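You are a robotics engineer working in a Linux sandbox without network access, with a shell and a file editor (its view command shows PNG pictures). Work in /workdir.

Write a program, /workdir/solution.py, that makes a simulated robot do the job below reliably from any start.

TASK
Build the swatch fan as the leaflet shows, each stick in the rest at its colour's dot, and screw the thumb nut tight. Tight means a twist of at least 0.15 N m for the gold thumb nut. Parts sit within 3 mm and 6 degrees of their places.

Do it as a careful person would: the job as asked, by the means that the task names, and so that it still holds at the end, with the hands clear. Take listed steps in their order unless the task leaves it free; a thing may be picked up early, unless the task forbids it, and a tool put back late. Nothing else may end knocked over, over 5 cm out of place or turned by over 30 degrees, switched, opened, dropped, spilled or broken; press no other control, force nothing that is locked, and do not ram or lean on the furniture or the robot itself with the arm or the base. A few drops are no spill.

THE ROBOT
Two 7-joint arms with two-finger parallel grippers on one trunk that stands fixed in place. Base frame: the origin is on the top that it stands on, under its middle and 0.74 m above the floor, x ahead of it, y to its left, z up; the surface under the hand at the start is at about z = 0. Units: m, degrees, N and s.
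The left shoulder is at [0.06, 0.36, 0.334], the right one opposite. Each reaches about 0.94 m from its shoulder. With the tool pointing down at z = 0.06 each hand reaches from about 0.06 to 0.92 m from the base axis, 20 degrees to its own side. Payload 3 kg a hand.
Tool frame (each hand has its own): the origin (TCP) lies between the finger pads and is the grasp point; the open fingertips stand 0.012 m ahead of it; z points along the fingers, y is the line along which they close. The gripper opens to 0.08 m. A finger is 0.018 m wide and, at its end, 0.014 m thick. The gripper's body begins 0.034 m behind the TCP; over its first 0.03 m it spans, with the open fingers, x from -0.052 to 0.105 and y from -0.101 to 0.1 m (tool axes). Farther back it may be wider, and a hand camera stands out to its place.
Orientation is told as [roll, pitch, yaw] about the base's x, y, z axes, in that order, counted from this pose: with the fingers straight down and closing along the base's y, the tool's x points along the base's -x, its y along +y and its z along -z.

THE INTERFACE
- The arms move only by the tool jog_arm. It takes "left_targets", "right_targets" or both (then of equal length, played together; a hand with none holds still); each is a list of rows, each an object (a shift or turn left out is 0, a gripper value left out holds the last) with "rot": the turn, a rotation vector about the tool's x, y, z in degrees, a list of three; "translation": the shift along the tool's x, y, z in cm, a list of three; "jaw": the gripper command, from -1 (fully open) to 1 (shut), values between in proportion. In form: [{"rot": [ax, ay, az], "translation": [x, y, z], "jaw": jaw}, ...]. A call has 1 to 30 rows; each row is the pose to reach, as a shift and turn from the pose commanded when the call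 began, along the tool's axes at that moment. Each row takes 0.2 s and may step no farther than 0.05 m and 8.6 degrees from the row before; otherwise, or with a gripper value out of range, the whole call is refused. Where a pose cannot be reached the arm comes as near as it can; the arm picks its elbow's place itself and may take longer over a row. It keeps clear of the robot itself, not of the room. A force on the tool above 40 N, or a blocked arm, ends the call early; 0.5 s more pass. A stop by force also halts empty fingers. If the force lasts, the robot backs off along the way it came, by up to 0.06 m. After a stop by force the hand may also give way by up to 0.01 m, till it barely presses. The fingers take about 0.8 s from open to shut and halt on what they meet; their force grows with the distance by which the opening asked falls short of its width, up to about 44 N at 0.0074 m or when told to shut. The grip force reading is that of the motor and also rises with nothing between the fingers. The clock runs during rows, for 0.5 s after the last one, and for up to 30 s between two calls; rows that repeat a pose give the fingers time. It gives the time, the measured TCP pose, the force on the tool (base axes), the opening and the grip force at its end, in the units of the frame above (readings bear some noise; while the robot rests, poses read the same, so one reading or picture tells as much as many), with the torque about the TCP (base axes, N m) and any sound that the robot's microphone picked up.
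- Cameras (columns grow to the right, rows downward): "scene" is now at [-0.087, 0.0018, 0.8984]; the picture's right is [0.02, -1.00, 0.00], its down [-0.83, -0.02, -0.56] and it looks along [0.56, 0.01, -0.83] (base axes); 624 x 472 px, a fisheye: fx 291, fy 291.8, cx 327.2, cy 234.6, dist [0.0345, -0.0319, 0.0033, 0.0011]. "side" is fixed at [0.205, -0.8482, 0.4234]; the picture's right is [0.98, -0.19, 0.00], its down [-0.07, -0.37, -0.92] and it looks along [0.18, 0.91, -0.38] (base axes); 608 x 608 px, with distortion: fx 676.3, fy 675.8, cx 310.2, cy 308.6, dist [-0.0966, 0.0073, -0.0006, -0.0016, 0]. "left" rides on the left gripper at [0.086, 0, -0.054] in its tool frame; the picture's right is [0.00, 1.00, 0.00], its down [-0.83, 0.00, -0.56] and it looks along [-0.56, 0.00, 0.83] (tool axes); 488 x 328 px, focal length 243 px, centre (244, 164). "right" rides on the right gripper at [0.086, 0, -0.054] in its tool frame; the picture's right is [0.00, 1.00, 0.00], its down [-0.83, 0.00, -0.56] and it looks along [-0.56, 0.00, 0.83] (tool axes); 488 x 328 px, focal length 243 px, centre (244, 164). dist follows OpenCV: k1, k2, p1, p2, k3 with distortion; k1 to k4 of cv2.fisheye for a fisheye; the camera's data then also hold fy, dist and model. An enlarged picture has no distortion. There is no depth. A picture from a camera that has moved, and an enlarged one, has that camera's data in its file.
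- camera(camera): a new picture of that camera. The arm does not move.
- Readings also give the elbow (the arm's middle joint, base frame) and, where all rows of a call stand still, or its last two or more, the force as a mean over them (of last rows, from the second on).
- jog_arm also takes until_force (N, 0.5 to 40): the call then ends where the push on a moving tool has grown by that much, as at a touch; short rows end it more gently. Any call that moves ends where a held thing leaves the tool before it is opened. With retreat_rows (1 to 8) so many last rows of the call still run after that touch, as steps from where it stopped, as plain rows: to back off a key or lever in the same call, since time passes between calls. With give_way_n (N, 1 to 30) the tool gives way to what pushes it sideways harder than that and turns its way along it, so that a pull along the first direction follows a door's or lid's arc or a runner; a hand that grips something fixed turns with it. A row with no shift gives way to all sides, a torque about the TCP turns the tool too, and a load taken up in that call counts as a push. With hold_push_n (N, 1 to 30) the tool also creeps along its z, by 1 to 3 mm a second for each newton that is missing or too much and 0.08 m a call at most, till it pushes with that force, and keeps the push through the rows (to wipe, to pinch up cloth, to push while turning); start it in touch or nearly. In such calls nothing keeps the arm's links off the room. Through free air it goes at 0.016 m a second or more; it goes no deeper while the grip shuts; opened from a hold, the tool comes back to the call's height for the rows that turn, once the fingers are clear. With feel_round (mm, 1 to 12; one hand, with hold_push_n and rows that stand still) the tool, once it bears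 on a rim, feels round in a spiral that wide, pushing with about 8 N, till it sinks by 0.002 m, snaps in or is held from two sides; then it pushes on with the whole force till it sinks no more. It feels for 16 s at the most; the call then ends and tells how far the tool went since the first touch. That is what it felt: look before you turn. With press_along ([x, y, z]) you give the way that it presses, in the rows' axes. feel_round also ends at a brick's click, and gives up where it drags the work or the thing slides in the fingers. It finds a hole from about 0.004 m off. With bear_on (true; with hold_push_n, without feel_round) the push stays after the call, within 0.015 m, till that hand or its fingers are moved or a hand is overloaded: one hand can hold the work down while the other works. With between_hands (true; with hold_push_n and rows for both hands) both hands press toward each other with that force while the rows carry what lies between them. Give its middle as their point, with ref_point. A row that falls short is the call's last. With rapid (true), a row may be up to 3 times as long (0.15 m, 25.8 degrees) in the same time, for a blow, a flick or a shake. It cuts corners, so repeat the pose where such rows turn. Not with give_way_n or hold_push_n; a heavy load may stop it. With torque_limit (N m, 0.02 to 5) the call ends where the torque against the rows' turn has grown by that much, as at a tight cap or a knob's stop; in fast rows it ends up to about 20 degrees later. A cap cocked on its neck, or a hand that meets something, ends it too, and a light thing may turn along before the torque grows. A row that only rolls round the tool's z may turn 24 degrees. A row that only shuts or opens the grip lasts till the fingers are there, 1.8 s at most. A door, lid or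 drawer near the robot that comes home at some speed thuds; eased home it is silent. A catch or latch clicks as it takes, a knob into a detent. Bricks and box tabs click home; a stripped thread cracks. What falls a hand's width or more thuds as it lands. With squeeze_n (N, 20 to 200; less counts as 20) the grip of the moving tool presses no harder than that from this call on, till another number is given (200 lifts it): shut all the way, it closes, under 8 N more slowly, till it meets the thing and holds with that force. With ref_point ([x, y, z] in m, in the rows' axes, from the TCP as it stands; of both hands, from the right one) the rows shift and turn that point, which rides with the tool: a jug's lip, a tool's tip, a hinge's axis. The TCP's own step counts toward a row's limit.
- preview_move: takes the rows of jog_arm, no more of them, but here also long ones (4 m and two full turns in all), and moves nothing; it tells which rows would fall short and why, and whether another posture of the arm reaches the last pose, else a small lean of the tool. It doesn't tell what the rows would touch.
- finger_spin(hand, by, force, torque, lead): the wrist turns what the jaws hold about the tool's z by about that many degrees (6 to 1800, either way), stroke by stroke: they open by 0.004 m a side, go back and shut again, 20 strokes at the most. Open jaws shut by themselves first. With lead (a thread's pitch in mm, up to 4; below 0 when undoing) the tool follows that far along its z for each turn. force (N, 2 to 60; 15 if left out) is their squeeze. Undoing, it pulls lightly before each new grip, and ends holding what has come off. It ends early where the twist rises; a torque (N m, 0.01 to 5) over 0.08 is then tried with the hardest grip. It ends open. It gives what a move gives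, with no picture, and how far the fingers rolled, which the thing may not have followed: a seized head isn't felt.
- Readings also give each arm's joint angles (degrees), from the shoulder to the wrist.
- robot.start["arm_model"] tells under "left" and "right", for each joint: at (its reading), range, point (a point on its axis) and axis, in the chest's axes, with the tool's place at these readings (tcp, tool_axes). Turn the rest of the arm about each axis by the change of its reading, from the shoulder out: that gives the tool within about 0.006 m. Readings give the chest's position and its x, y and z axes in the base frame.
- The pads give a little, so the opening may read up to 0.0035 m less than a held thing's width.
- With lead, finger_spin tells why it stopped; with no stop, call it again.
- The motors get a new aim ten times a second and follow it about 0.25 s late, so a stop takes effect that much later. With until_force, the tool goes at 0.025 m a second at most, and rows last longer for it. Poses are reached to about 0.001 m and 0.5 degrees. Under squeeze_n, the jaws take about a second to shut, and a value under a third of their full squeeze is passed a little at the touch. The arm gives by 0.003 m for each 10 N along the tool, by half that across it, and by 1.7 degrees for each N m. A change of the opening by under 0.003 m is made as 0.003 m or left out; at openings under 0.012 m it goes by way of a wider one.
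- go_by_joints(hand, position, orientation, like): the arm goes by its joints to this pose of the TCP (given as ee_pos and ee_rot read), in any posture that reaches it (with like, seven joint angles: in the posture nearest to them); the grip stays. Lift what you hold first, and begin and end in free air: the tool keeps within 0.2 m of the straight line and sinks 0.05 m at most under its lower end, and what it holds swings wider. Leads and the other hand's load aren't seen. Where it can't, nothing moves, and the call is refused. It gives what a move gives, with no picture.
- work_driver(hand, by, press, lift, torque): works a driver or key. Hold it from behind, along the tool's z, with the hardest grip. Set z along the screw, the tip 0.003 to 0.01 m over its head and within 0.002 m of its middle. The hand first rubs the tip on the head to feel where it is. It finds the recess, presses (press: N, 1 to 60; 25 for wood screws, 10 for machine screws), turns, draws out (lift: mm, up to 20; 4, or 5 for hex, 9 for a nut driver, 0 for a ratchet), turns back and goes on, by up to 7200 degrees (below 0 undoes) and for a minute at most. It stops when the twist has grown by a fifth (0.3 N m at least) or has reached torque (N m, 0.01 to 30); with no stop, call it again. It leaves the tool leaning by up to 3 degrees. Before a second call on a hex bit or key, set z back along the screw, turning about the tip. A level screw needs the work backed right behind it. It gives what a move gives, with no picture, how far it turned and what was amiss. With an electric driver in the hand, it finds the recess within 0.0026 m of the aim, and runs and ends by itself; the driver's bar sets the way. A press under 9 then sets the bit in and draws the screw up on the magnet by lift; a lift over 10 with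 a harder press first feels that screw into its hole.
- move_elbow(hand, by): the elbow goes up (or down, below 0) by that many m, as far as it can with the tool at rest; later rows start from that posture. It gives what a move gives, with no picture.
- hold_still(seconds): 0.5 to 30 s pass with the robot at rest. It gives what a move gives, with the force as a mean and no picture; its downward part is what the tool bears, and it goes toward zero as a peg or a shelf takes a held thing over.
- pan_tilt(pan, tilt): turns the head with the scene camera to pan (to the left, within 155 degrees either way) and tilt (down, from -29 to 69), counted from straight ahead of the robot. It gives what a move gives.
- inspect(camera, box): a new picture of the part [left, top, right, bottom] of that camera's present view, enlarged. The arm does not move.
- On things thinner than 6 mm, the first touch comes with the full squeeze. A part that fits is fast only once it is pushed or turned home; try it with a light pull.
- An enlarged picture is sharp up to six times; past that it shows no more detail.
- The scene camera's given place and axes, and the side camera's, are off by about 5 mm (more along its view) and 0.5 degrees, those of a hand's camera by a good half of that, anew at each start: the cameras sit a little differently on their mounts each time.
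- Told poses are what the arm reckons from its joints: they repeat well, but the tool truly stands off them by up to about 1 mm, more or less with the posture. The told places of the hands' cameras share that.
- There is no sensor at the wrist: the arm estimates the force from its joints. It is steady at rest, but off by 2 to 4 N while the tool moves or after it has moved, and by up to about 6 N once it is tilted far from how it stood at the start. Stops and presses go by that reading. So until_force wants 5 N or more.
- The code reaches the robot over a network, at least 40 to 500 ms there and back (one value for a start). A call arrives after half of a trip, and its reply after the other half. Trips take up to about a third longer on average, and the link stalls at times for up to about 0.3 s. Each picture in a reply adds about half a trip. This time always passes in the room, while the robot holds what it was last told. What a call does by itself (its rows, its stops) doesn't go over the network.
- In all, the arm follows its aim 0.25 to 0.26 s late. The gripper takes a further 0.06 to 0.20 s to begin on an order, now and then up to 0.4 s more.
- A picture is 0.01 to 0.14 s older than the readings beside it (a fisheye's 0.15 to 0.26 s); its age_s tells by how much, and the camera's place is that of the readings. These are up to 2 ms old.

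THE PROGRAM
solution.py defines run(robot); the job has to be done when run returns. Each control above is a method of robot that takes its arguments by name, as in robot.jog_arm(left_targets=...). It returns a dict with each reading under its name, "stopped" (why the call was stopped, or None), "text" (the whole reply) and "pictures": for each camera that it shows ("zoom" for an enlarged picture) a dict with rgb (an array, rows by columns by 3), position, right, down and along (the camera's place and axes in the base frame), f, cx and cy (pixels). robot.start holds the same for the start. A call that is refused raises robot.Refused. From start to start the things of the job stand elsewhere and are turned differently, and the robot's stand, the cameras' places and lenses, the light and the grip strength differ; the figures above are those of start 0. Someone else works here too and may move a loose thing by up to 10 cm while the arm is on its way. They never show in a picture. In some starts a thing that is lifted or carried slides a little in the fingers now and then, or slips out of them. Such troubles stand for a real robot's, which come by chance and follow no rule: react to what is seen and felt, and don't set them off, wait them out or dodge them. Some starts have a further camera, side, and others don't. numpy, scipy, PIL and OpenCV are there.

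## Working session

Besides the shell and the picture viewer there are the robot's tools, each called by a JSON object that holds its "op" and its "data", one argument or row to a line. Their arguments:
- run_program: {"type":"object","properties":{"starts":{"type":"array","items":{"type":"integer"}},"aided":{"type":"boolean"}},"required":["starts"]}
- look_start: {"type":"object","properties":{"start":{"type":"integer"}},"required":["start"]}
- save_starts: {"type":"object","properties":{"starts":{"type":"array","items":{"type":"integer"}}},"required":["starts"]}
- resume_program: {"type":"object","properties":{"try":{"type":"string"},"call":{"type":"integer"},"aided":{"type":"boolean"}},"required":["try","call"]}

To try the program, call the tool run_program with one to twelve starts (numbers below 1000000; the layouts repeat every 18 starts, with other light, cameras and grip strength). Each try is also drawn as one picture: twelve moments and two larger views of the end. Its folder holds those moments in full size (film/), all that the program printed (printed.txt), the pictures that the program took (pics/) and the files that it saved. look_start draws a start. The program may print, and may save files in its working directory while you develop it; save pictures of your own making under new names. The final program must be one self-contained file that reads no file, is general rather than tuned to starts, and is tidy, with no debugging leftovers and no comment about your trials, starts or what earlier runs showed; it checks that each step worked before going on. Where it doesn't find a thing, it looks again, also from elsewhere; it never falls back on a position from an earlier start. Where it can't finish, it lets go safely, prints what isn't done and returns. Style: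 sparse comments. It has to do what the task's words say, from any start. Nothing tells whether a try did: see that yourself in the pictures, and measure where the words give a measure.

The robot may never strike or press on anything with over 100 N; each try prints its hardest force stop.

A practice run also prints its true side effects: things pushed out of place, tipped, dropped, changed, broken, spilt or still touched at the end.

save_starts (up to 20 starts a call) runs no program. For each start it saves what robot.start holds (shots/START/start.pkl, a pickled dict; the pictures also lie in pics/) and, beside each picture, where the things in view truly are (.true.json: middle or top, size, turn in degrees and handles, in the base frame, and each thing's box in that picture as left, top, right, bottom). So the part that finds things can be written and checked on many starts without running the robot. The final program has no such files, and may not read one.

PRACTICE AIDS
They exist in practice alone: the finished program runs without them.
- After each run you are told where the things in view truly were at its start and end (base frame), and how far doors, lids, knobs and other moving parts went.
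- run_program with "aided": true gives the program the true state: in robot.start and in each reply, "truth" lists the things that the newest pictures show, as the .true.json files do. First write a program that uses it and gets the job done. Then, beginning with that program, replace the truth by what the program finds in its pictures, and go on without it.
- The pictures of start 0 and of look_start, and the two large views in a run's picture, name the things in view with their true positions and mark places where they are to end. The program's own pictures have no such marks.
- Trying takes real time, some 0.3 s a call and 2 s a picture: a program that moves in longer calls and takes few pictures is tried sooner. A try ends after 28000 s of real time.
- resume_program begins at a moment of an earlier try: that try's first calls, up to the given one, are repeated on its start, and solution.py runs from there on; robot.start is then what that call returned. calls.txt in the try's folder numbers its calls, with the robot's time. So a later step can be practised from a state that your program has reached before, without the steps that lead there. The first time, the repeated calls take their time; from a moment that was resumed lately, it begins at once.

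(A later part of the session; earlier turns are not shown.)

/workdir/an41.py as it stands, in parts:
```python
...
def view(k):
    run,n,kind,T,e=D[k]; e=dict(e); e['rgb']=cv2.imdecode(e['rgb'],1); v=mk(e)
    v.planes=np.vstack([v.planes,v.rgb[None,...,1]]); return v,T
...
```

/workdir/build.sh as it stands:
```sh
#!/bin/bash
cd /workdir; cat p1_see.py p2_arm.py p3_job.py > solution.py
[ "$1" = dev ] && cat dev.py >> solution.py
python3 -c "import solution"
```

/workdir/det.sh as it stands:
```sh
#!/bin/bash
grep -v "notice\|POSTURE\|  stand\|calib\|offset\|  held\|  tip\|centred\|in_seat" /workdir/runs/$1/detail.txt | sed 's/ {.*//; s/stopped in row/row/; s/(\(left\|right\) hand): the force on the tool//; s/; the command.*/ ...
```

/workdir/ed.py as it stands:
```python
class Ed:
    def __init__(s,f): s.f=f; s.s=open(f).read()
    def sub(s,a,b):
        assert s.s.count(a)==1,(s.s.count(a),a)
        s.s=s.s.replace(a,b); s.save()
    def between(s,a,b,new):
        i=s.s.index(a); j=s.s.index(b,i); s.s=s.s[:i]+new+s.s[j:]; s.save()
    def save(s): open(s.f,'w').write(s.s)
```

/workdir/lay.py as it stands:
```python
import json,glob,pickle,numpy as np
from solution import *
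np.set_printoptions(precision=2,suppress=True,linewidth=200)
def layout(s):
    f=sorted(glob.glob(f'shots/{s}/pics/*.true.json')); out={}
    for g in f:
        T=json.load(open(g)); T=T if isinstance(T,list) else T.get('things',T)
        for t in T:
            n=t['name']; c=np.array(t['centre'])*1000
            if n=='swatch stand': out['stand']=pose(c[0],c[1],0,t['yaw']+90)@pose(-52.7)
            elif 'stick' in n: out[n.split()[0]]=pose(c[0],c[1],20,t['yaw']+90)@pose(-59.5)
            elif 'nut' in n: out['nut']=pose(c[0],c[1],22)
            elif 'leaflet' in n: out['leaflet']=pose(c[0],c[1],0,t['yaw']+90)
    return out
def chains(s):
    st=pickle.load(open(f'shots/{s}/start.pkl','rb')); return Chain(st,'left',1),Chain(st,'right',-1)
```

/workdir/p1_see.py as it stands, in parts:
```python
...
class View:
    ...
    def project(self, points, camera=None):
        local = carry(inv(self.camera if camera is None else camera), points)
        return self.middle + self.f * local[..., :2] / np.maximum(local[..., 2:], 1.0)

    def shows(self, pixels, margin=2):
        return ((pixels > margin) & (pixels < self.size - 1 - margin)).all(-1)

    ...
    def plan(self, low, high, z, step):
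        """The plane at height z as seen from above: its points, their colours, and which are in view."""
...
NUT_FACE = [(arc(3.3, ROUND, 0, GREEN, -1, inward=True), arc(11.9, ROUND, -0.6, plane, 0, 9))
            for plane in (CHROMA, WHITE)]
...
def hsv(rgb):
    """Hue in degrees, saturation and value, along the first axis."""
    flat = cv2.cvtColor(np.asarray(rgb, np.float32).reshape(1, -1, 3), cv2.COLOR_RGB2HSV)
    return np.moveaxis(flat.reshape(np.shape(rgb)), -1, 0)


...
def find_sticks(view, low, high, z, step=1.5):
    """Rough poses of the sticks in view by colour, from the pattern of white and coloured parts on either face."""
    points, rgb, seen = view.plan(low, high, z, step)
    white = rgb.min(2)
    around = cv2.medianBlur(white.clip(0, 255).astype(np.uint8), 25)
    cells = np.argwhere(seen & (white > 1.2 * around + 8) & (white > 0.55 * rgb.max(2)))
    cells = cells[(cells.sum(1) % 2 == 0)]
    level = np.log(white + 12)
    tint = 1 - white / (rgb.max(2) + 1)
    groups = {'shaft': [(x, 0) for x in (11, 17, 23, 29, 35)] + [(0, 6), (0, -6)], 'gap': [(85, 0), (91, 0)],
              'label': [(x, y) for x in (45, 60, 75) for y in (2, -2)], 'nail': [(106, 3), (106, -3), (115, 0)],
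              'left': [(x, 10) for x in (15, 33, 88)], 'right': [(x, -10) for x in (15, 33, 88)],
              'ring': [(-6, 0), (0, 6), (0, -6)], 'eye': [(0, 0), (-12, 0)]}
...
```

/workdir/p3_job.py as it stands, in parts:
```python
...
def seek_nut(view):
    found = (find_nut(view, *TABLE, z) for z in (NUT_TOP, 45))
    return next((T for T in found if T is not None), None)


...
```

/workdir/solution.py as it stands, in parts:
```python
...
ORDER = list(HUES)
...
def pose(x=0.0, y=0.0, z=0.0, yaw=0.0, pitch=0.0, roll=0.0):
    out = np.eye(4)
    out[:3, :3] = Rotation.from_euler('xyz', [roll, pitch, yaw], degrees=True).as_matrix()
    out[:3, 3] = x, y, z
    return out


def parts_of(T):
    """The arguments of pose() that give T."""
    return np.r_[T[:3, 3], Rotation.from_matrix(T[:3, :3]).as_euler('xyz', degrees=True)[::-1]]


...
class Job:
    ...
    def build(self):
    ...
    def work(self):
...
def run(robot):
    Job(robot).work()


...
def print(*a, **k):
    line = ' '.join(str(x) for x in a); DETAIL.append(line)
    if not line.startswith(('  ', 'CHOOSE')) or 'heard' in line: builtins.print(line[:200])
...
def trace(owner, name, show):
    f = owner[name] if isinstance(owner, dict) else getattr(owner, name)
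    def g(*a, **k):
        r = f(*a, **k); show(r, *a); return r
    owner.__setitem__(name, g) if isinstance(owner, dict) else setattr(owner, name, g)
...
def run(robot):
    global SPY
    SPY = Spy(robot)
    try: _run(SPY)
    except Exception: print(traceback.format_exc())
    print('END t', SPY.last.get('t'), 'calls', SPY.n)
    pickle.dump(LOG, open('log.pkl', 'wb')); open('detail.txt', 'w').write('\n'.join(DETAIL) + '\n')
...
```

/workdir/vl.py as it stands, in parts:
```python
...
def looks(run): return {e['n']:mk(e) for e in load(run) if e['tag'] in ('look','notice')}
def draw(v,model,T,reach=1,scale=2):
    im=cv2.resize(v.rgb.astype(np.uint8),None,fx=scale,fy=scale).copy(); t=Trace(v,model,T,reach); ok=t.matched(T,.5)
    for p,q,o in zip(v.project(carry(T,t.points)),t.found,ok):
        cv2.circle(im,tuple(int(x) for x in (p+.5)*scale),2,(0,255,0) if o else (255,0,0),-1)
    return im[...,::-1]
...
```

View /workdir/runs/047_start122/film.png

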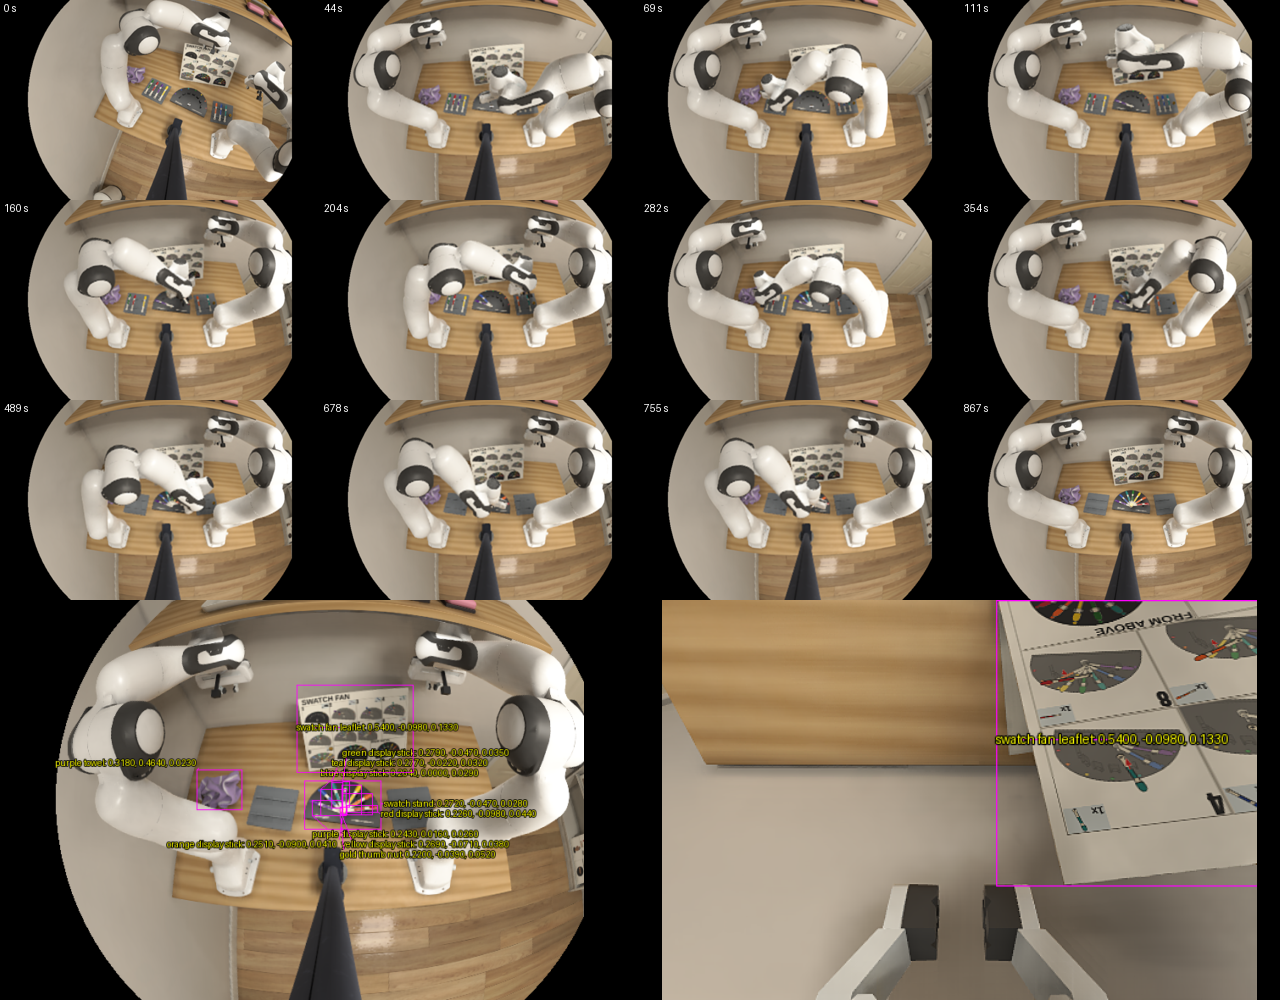

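```bash
cd /workdir && ./det.sh 043_start122 | sed -n '/CHOOSE red/,$p' | head -40; grep -c REFUSED runs/043_start122/detail.txt; sed -n 270,305p runs/043_start122/calls.txt | cut -c1-150
```

```text
CHOOSE red left 30
   stick 249 [197.2  258.73  22.3   -8.61   2.87   7.32]
   stick 251 [197.23 259.01  20.96  -8.45   1.55   9.48]
   stick 253 [196.92 259.17  20.31  -8.46   0.63   6.34]
   pinch 255 10.0 33.2
CHOOSE nut left 300
   twist 279 0.0
  # 280 go_by_joints REFUSED it found no way there; nothing moved
  # SHORT 281 left [ 241.79 -259.47  115.    -72.24   14.67    4.06] [ 241.76 -251.95  114.2   -72.8    15.4     3.8 ] [ 42.4  47.9  40.5  90.1 -33.7  71.3  20.1]
  # 282 go_by_joints REFUSED it found no way there; nothing moved
  # SHORT 283 left [ 253. -381.  115.  -60.    0.    0.] [ 241.76 -251.85  114.4   -72.8    15.3     3.8 ] [ 42.4  47.9  40.5  90.2 -33.6  71.2  20.1]
nut: the left arm did not get to its goal
CHOOSE nut left 210
   twist 284 -0.01
  # 285 go_by_joints REFUSED it found no way there; nothing moved
  # SHORT 286 left [ 253. -381.  115. -150.    0.    0.] [ 241.76 -251.85  114.4   -72.8    15.3     3.8 ] [ 42.4  47.9  40.5  90.2 -33.6  71.2  20.1]
nut: the left arm did not get to its goal
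CHOOSE nut left 120
   twist 287 -0.02
  # 288 go_by_joints REFUSED it found no way there; nothing moved
  # 290 go_by_joints REFUSED it found no way there; nothing moved
   nut 293 [ 244.48 -375.79   20.68] in hand [  8.29   4.63 -94.7 ] 
nut: the nut is not where it was
  # 297 go_by_joints REFUSED it found no way there; nothing moved
  # SHORT 298 left [ 205.15 -320.17  150.04  162.62    5.99   -8.05] [ 243.96 -375.65  115.    120.1    -0.1    -0.2 ] [  39.7   76.9   69.4   65.5  -69.2   77.6 -139.3]
CHOOSE nut left 210
   twist 346 -0.02
  # 347 go_by_joints REFUSED it found no way there; nothing moved
  # SHORT 348 left [ 172.1  -299.33  115.   -177.72    2.83  -10.11] [ 206.66 -286.05  138.   -178.3     2.     -7.3 ] [ 25.4  77.2  81.2  89.1 -75.7  89.1 -65.7]
  # 349 go_by_joints REFUSED it found no way there; nothing moved
  # SHORT 350 left [ 193. -370.  115. -150.    0.    0.] [ 206.86 -287.95  137.8  -177.8     1.9    -7.3 ] [ 25.8  77.2  81.1  88.5 -75.6  89.1 -65.4]
nut: the left arm did not get to its goal
CHOOSE nut left 210
   twist 351 0.03
  # 352 go_by_joints REFUSED it found no way there; nothing moved
  # SHORT 353 left [ 193. -370.  115. -150.    0.    0.] [ 206.96 -287.95  137.8  -177.7     1.9    -7.2 ] [ 25.8  77.2  81.1  88.6 -75.6  89.1 -65.4]
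nut: the left arm did not get to its goal
CHOOSE nut left 210
   twist 354 0.02
  # 355 go_by_joints REFUSED it found no way there; nothing moved
19
270 507.8 s jog_arm
271 508.3 s camera
272 511.1 s jog_arm
273 511.6 s camera
274 514.1 s jog_arm
275 517.3 s jog_arm
276 518.7 s jog_arm
277 519.4 s camera
278 521.9 s jog_arm
279 525.6 s jog_arm
280 530.5 s jog_arm
281 532.3 s jog_arm
282 535.8 s jog_arm
283 537.6 s jog_arm
284 541.1 s jog_arm
285 545.1 s jog_arm
286 549.3 s jog_arm
287 549.7 s camera
288 550.6 s inspect
289 554.9 s jog_arm
290 555.6 s inspect
291 560.2 s jog_arm
292 561.9 s jog_arm
293 565.3 s go_by_joints
294 567.7 s go_by_joints
295 570.0 s go_by_joints
296 572.7 s go_by_joints
297 574.7 s go_by_joints
298 576.2 s pan_tilt
299 576.7 s inspect
300 580.3 s inspect
301 582.8 s inspect
302 584.9 s inspect
303 590.2 s go_by_joints
304 592.9 s go_by_joints
305 594.6 s go_by_joints
```

```bash
cd /workdir && cat > mknut.py <<'EOF'
"""usage: mknut.py LAYOUT  builds solution.py that resumes with the fan built and the nut to do"""
import sys,subprocess
subprocess.run(['./build.sh'])
from lay import *
L=layout(int(sys.argv[1])%18); homes={k:parts_of(L[k]).round(1).tolist() for k in ORDER+['nut'] if k in L}
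subprocess.run(['./build.sh','dev'])
open('solution.py','a').write(f'''
VERBOSE = True
def _run(robot):
    j = Job(robot); j.seated = 7
    j.homes = {{k: pose(*v) for k, v in {homes!r}.items()}}; j.handled.update(ORDER)
    j.work()
trace(Job, 'put_back', lambda r, j: print('put back', SPY.n))
''')
EOF
python3 mknut.py 122 && tail -8 solution.py
```

```text
trace(globals(), 'settled', lambda r, v, T, p: print('   settled', SPY.n, P(r), r is not T))

VERBOSE = True
def _run(robot):
    j = Job(robot); j.seated = 7
    j.homes = {k: pose(*v) for k, v in {'purple': [190.1, 218.3, 20.0, -8.0, 0.0, 0.0], 'blue': [181.6, -296.2, 20.0, 4.0, 0.0, 0.0], 'teal': [185.6, -338.2, 20.0, 4.0, 0.0, 0.0], 'green': [202.1, 301.3, 20.0, -8.0, 0.0, 0.0], 'yellow': [184.1, 176.3, 20.0, -8.0, 0.0, 0.0], 'orange': [178.6, -254.2, 20.0, 4.0, 0.0, 0.0], 'red': [196.1, 259.3, 20.0, -8.0, 0.0, 0.0], 'nut': [244.0, -376.0, 22.0, 0.0, 0.0, 0.0]}.items()}; j.handled.update(ORDER)
    j.work()
trace(Job, 'put_back', lambda r, j: print('put back', SPY.n))
```

{"op": "resume_program", "data": {
  "try": "043_start122",
  "call": 297
}}

```text
start 122: the program ran to its end; ended at 2661 s after 808 calls; force stops 0; side effects: none; picture: runs/048_start122/film.png
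truly, at the start (base frame, m): swatch stand middle [0.274, -0.047, 0.028], turned -98.0 degrees; purple display stick middle [0.249, 0.21, 0.019], turned -98.0 degrees; blue display stick middle [0.241, -0.292, 0.019], turned -86.0 degrees; teal display stick middle [0.245, -0.334, 0.019], turned -86.0 degrees; green display stick middle [0.261, 0.293, 0.019], turned -98.0 degrees; yellow display stick middle [0.243, 0.168, 0.019], turned -98.0 degrees; orange display stick middle [0.238, -0.25, 0.019], turned -86.0 degrees; red display stick middle [0.255, 0.251, 0.019], turned -98.0 degrees; gold thumb nut middle [0.244, -0.376, 0.015], turned 94.0 degrees; swatch fan leaflet middle [0.54, -0.098, 0.133], turned -80.0 degrees; parts board middle [0.244, -0.313, 0.009], turned -86.0 degrees
truly, at the end (base frame, m): swatch stand middle [0.273, -0.047, 0.028], turned -98.0 degrees; purple display stick middle [0.243, 0.016, 0.026], turned -23.0 degrees; blue display stick middle [0.266, 0.0, 0.029], turned -48.0 degrees; teal display stick middle [0.278, -0.021, 0.032], turned -72.0 degrees; green display stick middle [0.28, -0.047, 0.035], turned -97.0 degrees; yellow display stick middle [0.271, -0.071, 0.038], turned -123.0 degrees; orange display stick middle [0.253, -0.089, 0.041], turned -147.0 degrees; red display stick middle [0.228, -0.099, 0.044], turned -173.0 degrees; gold thumb nut middle [0.193, -0.371, 0.015], turned 103.0 degrees; swatch fan leaflet middle [0.54, -0.098, 0.133], turned -80.0 degrees; purple towel middle [0.318, 0.464, 0.023], its own corners [[0.24, 0.528, 0.003], [0.312, 0.411, 0.002], [0.429, 0.407, 0.003], [0.284, 0.546, 0.011]], 25% lying open
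nut: the nut is not where it was
nut: the nut is not where it was
nut: the nut is not where it was
nut: the nut is not where it was
nut: the nut is not where it was
nut: the nut is not where it was
nut: the nut is not where it was
nut: the nut is not where it was
nut: the nut is not where it was
nut: the nut is not where it was
nut: the nut is not where it was
nut: the nut is not where it was
nut: the nut is not where it was
nut: the nut is not where it was
Not done: the nut is not in place, nor what comes after it.
END t 2661.0 calls 808
```

```bash
cd /workdir && ./det.sh 048_start122 | head -60; cat vl.py
```

```text
  # 3 jog_arm left 575.5 [0.5701, 0.3608, 0.3302] [-0.1, 0.1, 0.1]  F [-0.5, -1.1, 0.9] 0.034 0.1 
  # 4 jog_arm right 576.9 [0.57, -0.3603, 0.33] [-0.1, 0.0, 0.1]  F [0.5, 0.1, 1.2] 0.0152 0.1 
CHOOSE nut right 20.0/48
  # 68 jog_arm right 731.0 [0.2674, -0.073, 0.175] [-0.1, -0.2, 90.0]  F [0.7, -0.8, 0.7] 0.034 0.0 
   twist 68 0.01
nut: the nut is not where it was
CHOOSE nut right 20.0/48
  # 118 jog_arm right 860.3 [0.5699, -0.3602, 0.33] [-0.1, 0.1, 0.1]  F [0.5, -0.1, 0.4] 0.034 0.0 
   twist 118 0.03
nut: the nut is not where it was
CHOOSE nut right 20.0/48
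  # 174 jog_arm right 1009.7 [0.5697, -0.3599, 0.3298] [0.0, 0.1, 0.0]  F [1.2, -0.3, 0.9] 0.034 0.1 
   twist 174 -0.04
nut: the nut is not where it was
CHOOSE nut right 20.0/48
  # 230 jog_arm right 1158.4 [0.5692, -0.3599, 0.3302] [0.2, 0.3, 0.1]  F [2.0, 0.0, -0.3] 0.034 0.1 
   twist 230 0.08
nut: the nut is not where it was
CHOOSE nut right 20.0/48
  # 286 jog_arm right 1309.3 [0.5694, -0.3599, 0.3302] [0.1, 0.0, 0.1]  F [1.0, -0.9, 1.4] 0.034 0.0 
   twist 286 -0.07
nut: the nut is not where it was
CHOOSE nut right -20.0/48
  # 342 jog_arm right 1455.7 [0.5698, -0.3602, 0.3301] [0.1, 0.1, 0.2]  F [0.5, 0.2, 0.7] 0.034 0.0 
   twist 342 -0.07
nut: the nut is not where it was
CHOOSE nut right 0.0/48
  # 400 jog_arm right 1607.6 [0.5701, -0.3602, 0.3302] [0.1, 0.2, 0.2]  F [1.2, 1.0, 0.0] 0.034 0.1 
   twist 400 -0.11
nut: the nut is not where it was
CHOOSE nut right 20.0/48
  # 456 jog_arm right 1752.8 [0.5695, -0.3592, 0.3297] [0.1, 0.0, 0.0]  F [0.7, -2.4, 0.3] 0.034 0.0 
   twist 456 -0.02
nut: the nut is not where it was
CHOOSE nut right 20.0/48
  # 512 jog_arm right 1898.3 [0.57, -0.3602, 0.3301] [0.0, -0.1, 0.1]  F [0.5, 1.0, 1.1] 0.034 0.0 
   twist 512 -0.02
nut: the nut is not where it was
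CHOOSE nut right -20.0/55
  # 568 jog_arm right 2038.7 [0.5697, -0.3597, 0.33] [0.1, 0.0, -0.1]  F [0.2, -0.6, -1.0] 0.034 0.0 
   twist 568 0.07
nut: the nut is not where it was
CHOOSE nut right 20.0/48
  # 625 jog_arm right 2186.8 [0.5696, -0.3592, 0.3303] [-0.2, 0.1, 0.0]  F [-1.1, 0.9, 2.3] 0.034 0.0 
   twist 625 -0.02
nut: the nut is not where it was
CHOOSE nut right -20.0/48
  # 681 jog_arm right 2334.1 [0.5697, -0.3595, 0.3299] [0.0, 0.1, 0.1]  F [-0.1, -0.6, 0.8] 0.034 0.1 
   twist 681 0.0
nut: the nut is not where it was
CHOOSE nut right 0.0/48
  # 739 jog_arm right 2485.1 [0.5696, -0.3601, 0.3298] [0.1, 0.0, -0.1]  F [-2.0, -0.5, -0.1] 0.034 0.1 
   twist 739 0.03
nut: the nut is not where it was
CHOOSE nut right 20.0/48
  # 795 jog_arm right 2629.9 [0.5695, -0.3592, 0.3298] [-0.1, -0.1, -0.1]  F [-0.3, -2.1, 0.7] 0.034 0.1 
   twist 795 0.0
nut: the nut is not where it was
Not done: the nut is not in place, nor what comes after it.
END t 2661.0 calls 808
import pickle,numpy as np
from solution import *
def mk(e):
    t=e['told']; v=View(dict(right=t[:3,0],down=t[:3,1],along=t[:3,2],position=t[:3,3]/1000,f=e['f'],cx=e['middle'][0]+.5,cy=e['middle'][1]+.5,rgb=e['rgb']))
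    v.camera=e['camera']; v.hand=e['hand']; v.last_row=e['last_row']; return v
def load(run):
    L=pickle.load(open(f'runs/{run}/log.pkl','rb')); ims={}
    for e in L:
        if e['rgb'] is not None:
            if e['rgb'].ndim<3: e['rgb']=cv2.imdecode(e['rgb'],1)
            ims[e['n']]=e['rgb']
    for e in L:
        if e['rgb'] is None: e['rgb']=ims[max(n for n in ims if n<=e['n'])]
    return L
def looks(run): return {e['n']:mk(e) for e in load(run) if e['tag'] in ('look','notice')}
def draw(v,model,T,reach=1,scale=2):
    im=cv2.resize(v.rgb.astype(np.uint8),None,fx=scale,fy=scale).copy(); t=Trace(v,model,T,reach); ok=t.matched(T,.5)
    for p,q,o in zip(v.project(carry(T,t.points)),t.found,ok):
        cv2.circle(im,tuple(int(x) for x in (p+.5)*scale),2,(0,255,0) if o else (255,0,0),-1)
    return im[...,::-1]
np.set_printoptions(precision=2,suppress=True,linewidth=170)
```

```bash
cd /workdir && cat > an49.py <<'EOF'
from vl import *
V=looks('048_start122'); ns=sorted(V); print(ns[:40])
import sys
sel=[n for n in ns if 68<n<118][:8]
ims=[]
for n in sel:
    v=V[n]; im=v.rgb.astype(np.uint8).copy(); p=v.project([193,-371,22]); cv2.circle(im,tuple(int(x) for x in p),25,(0,255,0),1)
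    cv2.putText(im,str(n),(5,20),0,.6,(255,255,0),2)
    print(n, None if v.hand is None else parts_of(v.hand), p, v.last_row, seek_nut(v) is not None)
    ims.append(cv2.resize(im,(488,328)))
while len(ims)%3: ims.append(np.zeros_like(ims[0]))
cv2.imwrite('a.png',np.vstack([np.hstack(ims[i:i+3]) for i in range(0,len(ims),3)])[...,::-1])
EOF
python3 an49.py
```

```text
[6, 7, 8, 9, 11, 12, 13, 14, 18, 21, 30, 39, 42, 51, 59, 62, 65, 67, 71, 77, 78, 79, 80, 84, 87, 96, 105, 108, 117, 127, 133, 134, 135, 136, 140, 143, 152, 161, 164, 173]
71 [ 199.05 -367.04  114.5    19.99   48.19   -0.01] [242.   234.99] 226.654 False
77 None [818.69 355.28] 624 False
78 None [1196.54  341.57] 624 False
79 None [299.69 341.61] 624 False
80 None [487.47 350.19] 624 False
84 [299.71  -1.04 199.99   0.16   0.     0.04] [-258.7   -41.44] 226.654 False
87 [299.67 249.52 200.    -0.04   0.26   0.1 ] [-593.43  -37.09] 226.654 False
96 [ 300.01 -249.35  199.87   -0.06   -0.01    0.09] [ 79.26 -36.31] 226.654 False
```

View /workdir/a.png

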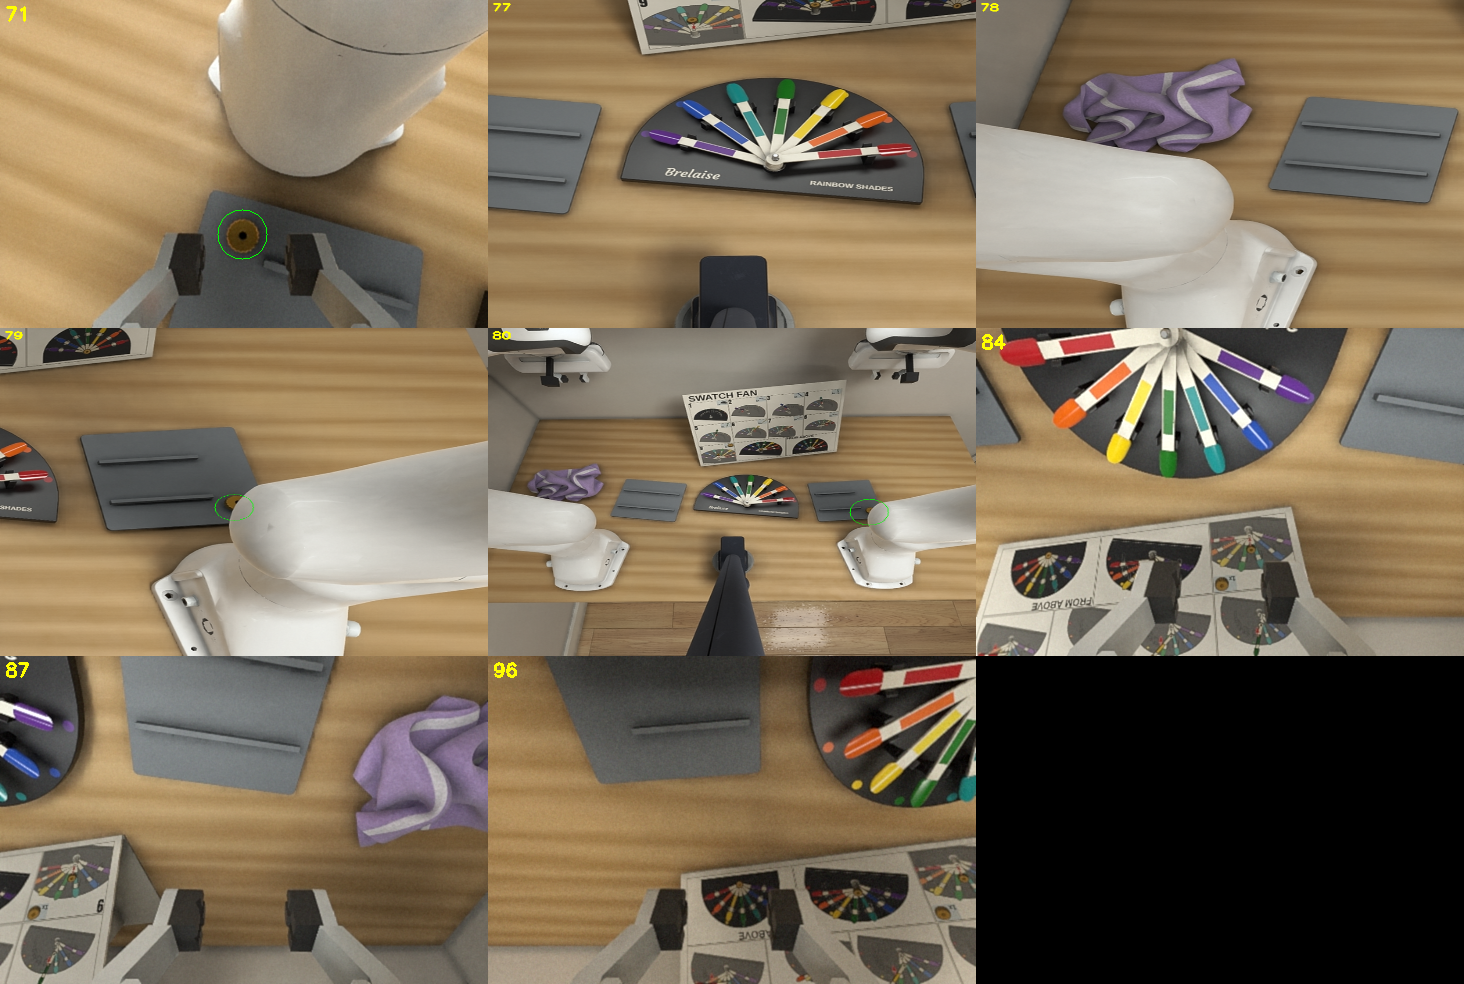

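```bash
cd /workdir && python3 - <<'EOF'
from ed import Ed
e=Ed('p1_see.py')
e.sub("""    points, rgb, seen = view.plan(low, high, z, step)
    hue, tint, value = hsv(rgb)
    cells = np.argwhere(seen & (value < 0.85""","""    points, rgb, _ = view.plan(low, high, z, step)
    seen = view.shows(view.project(points))
    hue, tint, value = hsv(rgb)
    cells = np.argwhere(seen & (value < 0.85""")
EOF
grep -n "seen = view.shows" p1_see.py; ./build.sh; cat > an50.py <<'EOF'
# false positives of the unmasked nut finder over hand views of recent runs
from vl import *
import glob,sys,re
from multiprocessing import Pool
def one(run):
    out=[]
    V=looks(run)
    for n,v in V.items():
        if v.hand is None or v.f>300: continue
        T=seek_nut(v)
        if T is not None: out.append((n,tuple(int(x) for x in T[:3,3]),int(v.project(T[:3,3])[1])))
    return run,len(V),out
if __name__=='__main__':
    runs=[r.split('/')[1] for g in sys.argv[1:] for r in sorted(glob.glob('runs/'+g))]
    with Pool(4) as p:
        for run,n,out in p.imap(one,runs): print(run,n,[o for o in out if o[2]>226], len(out))
EOF
nproc; time python3 an50.py '048*' '047*' '043*' | cut -c1-900
```

```text
407:    seen = view.shows(view.project(points))
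2
048_start122 162 [(62, (190, -368, 22), 261), (71, (193, -372, 22), 234), (127, (194, -371, 22), 235), (183, (193, -372, 22), 233), (239, (194, -371, 22), 235), (295, (193, -371, 22), 234), (352, (192, -371, 22), 236), (409, (192, -371, 22), 234), (465, (192, -370, 22), 234), (521, (193, -371, 22), 234), (578, (194, -371, 22), 253), (634, (194, -370, 22), 235), (691, (193, -371, 22), 235), (748, (194, -371, 22), 236), (804, (193, -370, 22), 234)] 29
047_start122 126 [(62, (242, -373, 22), 306), (221, (243, -378, 22), 303)] 14
047_start27 120 [(61, (268, -328, 22), 231), (92, (268, -329, 22), 231), (166, (377, 204, 22), 265), (197, (262, -323, 22), 315)] 16
043_start117 127 [(62, (267, -329, 22), 230), (105, (268, -329, 22), 233), (198, (267, -333, 22), 318), (200, (268, -336, 22), 259)] 16
043_start118 120 [(64, (226, -323, 22), 309)] 13
043_start119 122 [(96, (267, -363, 22), 304), (224, (266, -370, 22), 284), (226, (266, -370, 22), 324), (238, (266, -370, 22), 307)] 17
043_start120 123 [(94, (262, -321, 22), 305), (109, (266, -321, 22), 237), (223, (267, -322, 22), 276), (240, (267, -322, 22), 299)] 15
043_start121 122 [(64, (325, -371, 22), 233), (102, (328, -362, 22), 311), (115, (323, -370, 22), 235), (226, (326, -371, 22), 304)] 15
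043_start122 108 [(68, (242, -373, 22), 305), (80, (243, -377, 22), 229), (221, (244, -377, 22), 307)] 13
043_start123 170 [(63, (259, -327, 22), 227), (78, (259, -315, 22), 303), (80, (261, -318, 22), 233), (161, (260, -324, 22), 231), (273, (262, -326, 22), 298), (287, (262, -327, 22), 321), (418, (262, -324, 22), 228)] 28
043_start124 128 [(74, (292, -374, 22), 303), (76, (292, -374, 22), 256), (90, (290, -375, 22), 245), (97, (292, -375, 22), 314), (130, (290, -373, 22), 243), (201, (292, -376, 22), 293)] 17
043_start125 120 [(64, (277, -311, 22), 305), (66, (277, -311, 22), 259), (79, (278, -318, 22), 230), (113, (276, -318, 22), 229), (120, (281, -319, 22), 304), (209, (281, -318, 22), 305)] 17
real	1m47.620s
user	3m17.690s
sys	0m10.776s
```

```bash
cd /workdir && python3 - <<'EOF'
from vl import *
v=looks('047_start27')[166]; im=v.rgb.astype(np.uint8).copy(); p=v.project([377,204,22]); cv2.circle(im,tuple(int(x) for x in p),25,(0,255,0),1)
cv2.imwrite('a.png',cv2.resize(im,None,fx=2,fy=2)[...,::-1])
EOF
python3 mknut.py 122
```

```text
(no output)
```

View /workdir/a.png

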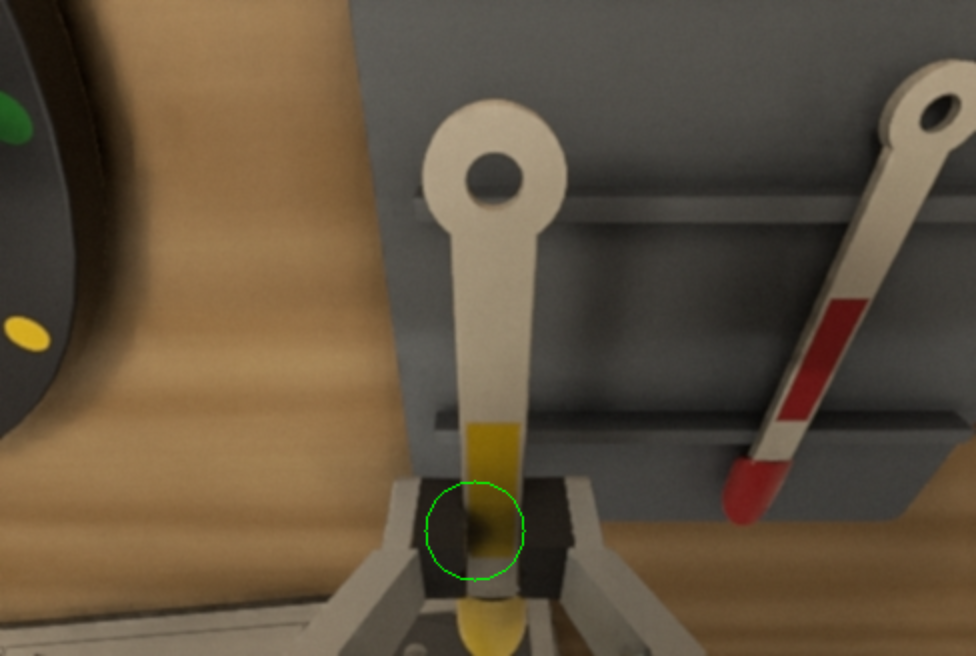

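{"op": "resume_program", "data": {
  "try": "043_start122",
  "call": 297
}}

```text
start 122: the program ran to its end; ended at 1282 s after 281 calls; force stops 0; side effects: none; picture: runs/049_start122/film.png
truly, at the start (base frame, m): swatch stand middle [0.274, -0.047, 0.028], turned -98.0 degrees; purple display stick middle [0.249, 0.21, 0.019], turned -98.0 degrees; blue display stick middle [0.241, -0.292, 0.019], turned -86.0 degrees; teal display stick middle [0.245, -0.334, 0.019], turned -86.0 degrees; green display stick middle [0.261, 0.293, 0.019], turned -98.0 degrees; yellow display stick middle [0.243, 0.168, 0.019], turned -98.0 degrees; orange display stick middle [0.238, -0.25, 0.019], turned -86.0 degrees; red display stick middle [0.255, 0.251, 0.019], turned -98.0 degrees; gold thumb nut middle [0.244, -0.376, 0.015], turned 94.0 degrees; swatch fan leaflet middle [0.54, -0.098, 0.133], turned -80.0 degrees; parts board middle [0.244, -0.313, 0.009], turned -86.0 degrees
truly, at the end (base frame, m): swatch stand middle [0.273, -0.047, 0.028], turned -98.0 degrees; purple display stick middle [0.243, 0.016, 0.026], turned -23.0 degrees; blue display stick middle [0.266, 0.0, 0.029], turned -48.0 degrees; teal display stick middle [0.278, -0.021, 0.032], turned -72.0 degrees; green display stick middle [0.28, -0.047, 0.035], turned -97.0 degrees; yellow display stick middle [0.271, -0.071, 0.038], turned -123.0 degrees; orange display stick middle [0.253, -0.089, 0.041], turned -147.0 degrees; red display stick middle [0.228, -0.099, 0.044], turned -173.0 degrees; gold thumb nut middle [0.183, -0.367, 0.015], turned 102.0 degrees; swatch fan leaflet middle [0.54, -0.098, 0.133], turned -80.0 degrees; purple towel middle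 [0.318, 0.464, 0.023], its own corners [[0.24, 0.528, 0.003], [0.312, 0.411, 0.002], [0.429, 0.407, 0.003], [0.284, 0.546, 0.011]], 25% lying open
nut: the right hand did not get to its goal
nut: the nut is not where it was
nut: the right hand did not get to its goal
nut: the nut is not where it was
nut: the right hand did not get to its goal
nut: the fingers did not get round the nut
nut: the fingers did not get round the nut
nut: the nut lies too near another thing for this hold
nut: the fingers did not get round the nut
nut: the right hand did not get to its goal
nut: the fingers did not get round the nut
nut: the fingers did not get round the nut
nut: the fingers did not get round the nut
nut: the fingers did not get round the nut
Not done: the nut is not in place, nor what comes after it.
END t 1281.3 calls 281
```

```bash
cd /workdir && cat runs/049_start122/detail.txt | grep -v "notice\|POSTURE" | sed -n '/CHOOSE nut/,$p' | cut -c1-260 | head -70
```

```text
CHOOSE nut right 20.0/48 {'r20.0/48': 13.8}
   stand 59 [217.3  -41.35  -0.76  -8.05]
   stand 62 [218.39 -36.97  -0.53  -7.84]
   stand 65 [217.63 -41.36  -1.43  -7.89]
   stand 67 [219.91 -43.74  -0.74  -8.24]
   calib [-0.57  2.01  1.14  0.03  0.05 -0.24] [220.41 -40.23   0.    -8.07] 0.10110404224798061
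   offset right [-0.14 -0.08  0.  ] [-86.05   0.15  53.7 ]
  # 68 jog_arm right 735.0 [0.2675, -0.0731, 0.175] [0.1, -0.1, 90.0]  F [-0.3, 1.2, -0.4] 0.034 0.1 
   twist 68 0.0
   nut 72 [ 194.05 -370.5    -2.04] in hand [ 83.59  -0.91 -82.67] 
  # 73 jog_arm right 745.5 [0.2124, -0.3632, 0.0315] [0.4, 48.2, 20.5]  F [0.3, 1.9, 4.4] 0.034 0.0 stopped in row 12 (right hand): the force on the tool changed by as much as was asked; the commanded pose now lies on the row's line, as far along as 
nut: the right hand did not get to its goal
  # 74 jog_arm right 750.1 [0.2125, -0.3634, 0.115] [0.2, 48.1, 20.4]  F [-2.6, 3.3, 0.8] 0.034 0.0 
CHOOSE nut right -20.0/48 {}
  # 75 jog_arm right 754.7 [0.2125, -0.3634, 0.115] [0.2, 48.2, 20.4]  F [-2.6, 3.1, 0.9] 0.034 0.1 
   twist 75 0.01
nut: the nut is not where it was
CHOOSE nut right 20.0/48 {'r20.0/48': 13.8}
  # 126 jog_arm right 885.5 [0.5701, -0.3593, 0.3297] [-0.1, 0.2, 0.0]  F [2.0, -0.8, -0.6] 0.034 0.1 
   twist 126 0.09
   nut 136 [ 193.86 -370.44   -2.12] in hand [ 82.43  -0.23 -82.46] 
  # 137 jog_arm right 910.9 [0.2127, -0.3646, 0.0314] [0.3, 48.1, 20.2]  F [-2.2, 1.5, 3.9] 0.034 0.0 stopped in row 12 (right hand): the force on the tool changed by as much as was asked; the commanded pose now lies on the row's line, as far along as 
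nut: the right hand did not get to its goal
  # 138 jog_arm right 915.4 [0.2123, -0.3642, 0.1149] [0.1, 48.0, 20.0]  F [-3.1, 1.4, 0.9] 0.034 0.0 
CHOOSE nut right 0.0/48 {}
  # 139 jog_arm right 920.1 [0.2124, -0.3642, 0.1148] [0.1, 48.1, 20.0]  F [-3.2, 1.6, 1.0] 0.034 0.1 
   twist 139 -0.01
nut: the nut is not where it was
CHOOSE nut right 20.0/48 {'r20.0/48': 13.9}
  # 189 jog_arm right 1046.9 [0.5697, -0.3601, 0.33] [0.0, -0.1, 0.0]  F [0.4, -0.9, -1.6] 0.034 0.1 
   twist 189 -0.02
   nut 199 [ 193.96 -370.58   -1.14] in hand [ 82.13  -1.44 -82.41] 
  # 200 jog_arm right 1073.8 [0.2125, -0.364, 0.0316] [-0.1, 48.0, 20.1]  F [-1.5, 2.3, 3.8] 0.034 0.1 stopped in row 12 (right hand): the force on the tool changed by as much as was asked; the commanded pose now lies on the row's line, as far along as 
nut: the right hand did not get to its goal
  # 201 jog_arm right 1078.5 [0.2128, -0.3637, 0.1148] [-0.3, 47.9, 20.0]  F [-0.6, 2.5, 1.2] 0.034 0.2 
CHOOSE nut right 0.0/55 {}
  # 202 jog_arm right 1083.1 [0.2128, -0.3637, 0.1147] [-0.3, 48.0, 20.0]  F [-0.8, 2.6, 1.0] 0.034 0.1 
   twist 202 0.01
   nut 205 [ 193.22 -370.88   10.04] in hand [ 83.03  -0.43 -63.73] 
  # 206 jog_arm right 1091.0 [0.2168, -0.3708, 0.0337] [0.3, 55.2, 0.2]  F [-2.9, 3.1, 4.2] 0.034 0.2 
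   nut 207 [ 193.24 -370.66   20.62] in hand [ -2.96   0.17 -27.3 ] 
  # 208 jog_arm right 1095.3 [0.1967, -0.3708, 0.0297] [0.3, 55.2, 0.2]  F [-0.1, 3.6, 4.2] 0.034 0.0 
   nut 209 [ 193.07 -370.72    8.38] in hand [ 15.47   0.15 -15.27] 
nut: the fingers did not get round the nut
  # 210 jog_arm right 1100.9 [0.1969, -0.3712, 0.1152] [0.2, 55.2, 0.1]  F [-2.0, 3.7, 2.0] 0.034 0.0 
CHOOSE nut right -20.0/55 {}
  # 211 jog_arm right 1105.5 [0.197, -0.3711, 0.1151] [0.2, 55.2, 0.1]  F [-1.8, 3.8, 1.6] 0.034 0.2 
   twist 211 -0.01
   nut 214 [ 192.96 -371.56   11.09] in hand [ 82.55  -0.21 -62.94] 
  # 215 jog_arm right 1113.7 [0.2156, -0.38, 0.0342] [0.1, 55.2, -19.9]  F [0.6, 0.8, 3.7] 0.034 0.1 
   nut 216 [ 193.26 -371.05   21.56] in hand [ -3.38   1.01 -27.47] 
  # 217 jog_arm right 1118.0 [0.1964, -0.3725, 0.0311] [0.1, 55.2, -19.9]  F [-1.4, 2.8, 2.4] 0.034 0.0 
   nut 218 [ 193.6  -370.89   16.76] in hand [  9.13   0.58 -11.45] 
nut: the fingers did not get round the nut
  # 219 jog_arm right 1123.7 [0.196, -0.3726, 0.115] [0.0, 55.1, -20.0]  F [0.5, 1.5, 2.1] 0.034 0.1 
CHOOSE nut right 20.0/48 {}
  # 220 jog_arm right 1128.3 [0.1961, -0.3726, 0.1149] [0.0, 55.1, -20.0]  F [0.6, 1.5, 2.0] 0.034 0.1 
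   twist 220 0.0
   nut 223 [ 193.62 -370.37    6.71] in hand [ 78.39   0.88 -74.58] 
  # 224 jog_arm right 1136.6 [0.214, -0.3635, 0.0321] [-0.2, 48.2, 19.6]  F [-0.6, 2.6, 0.5] 0.034 0.0 
   nut 225 [ 193.31 -370.02   10.81] in hand [  1.03   0.71 -30.72] 
nut: the nut lies too near another thing for this hold
  # 226 jog_arm right 1142.5 [0.2138, -0.3626, 0.1149] [-0.2, 48.2, 19.6]  F [-0.5, 3.5, 1.2] 0.034 0.0 
CHOOSE nut right -20.0/48 {}
  # 227 jog_arm right 1147.5 [0.2138, -0.3626, 0.1149] [-0.2, 48.2, 19.6]  F [-0.5, 3.5, 1.1] 0.034 0.0 
   twist 227 0.01
   nut 230 [ 193.38 -371.42    7.05] in hand [ 77.4   -1.38 -74.71] 
  # 231 jog_arm right 1156.2 [0.2132, -0.3789, 0.0323] [0.3, 47.9, -19.8]  F [-1.5, 2.9, 2.1] 0.034 0.1 
   nut 232 [ 193.33 -370.71   20.74] in hand [ -6.41   0.78 -23.95] 
  # 233 jog_arm right 1160.4 [0.1987, -0.3728, 0.031] [0.5, 47.6, -19.8]  F [2.7, 0.7, 5.5] 0.034 0.0 
```

```bash
cd /workdir && cat > an51.py <<'EOF'
from vl import *
V=looks('049_start122')
ims=[]
for n in (72,205,207,209,225,232):
    v=V[n]; T=pose(193.3,-370.8,22)
    im=draw(v,np.vstack(NUT_FACE[0]),T,1,1).copy(); p=v.project(T[:3,3]).astype(int)
    r=int(np.linalg.norm(v.project([193.3,-350,22])-p)); print(n,v.size,p,r)
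    im=cv2.copyMakeBorder(im,400,400,400,400,0); im=im[p[1]+400-r:p[1]+400+r,p[0]+400-r:p[0]+400+r]
    ims.append(cv2.resize(im,(450,450)))
cv2.imwrite('a.png',np.vstack([np.hstack(ims[i:i+3]) for i in range(0,len(ims),3)]))
EOF
python3 an51.py
```

```text
72 [488 328] [246 160] 111
205 [488 328] [244 162] 113
207 [488 328] [248 146] 181
209 [488 328] [245 166] 202
225 [488 328] [243 151] 193
232 [488 328] [250 150] 186
```

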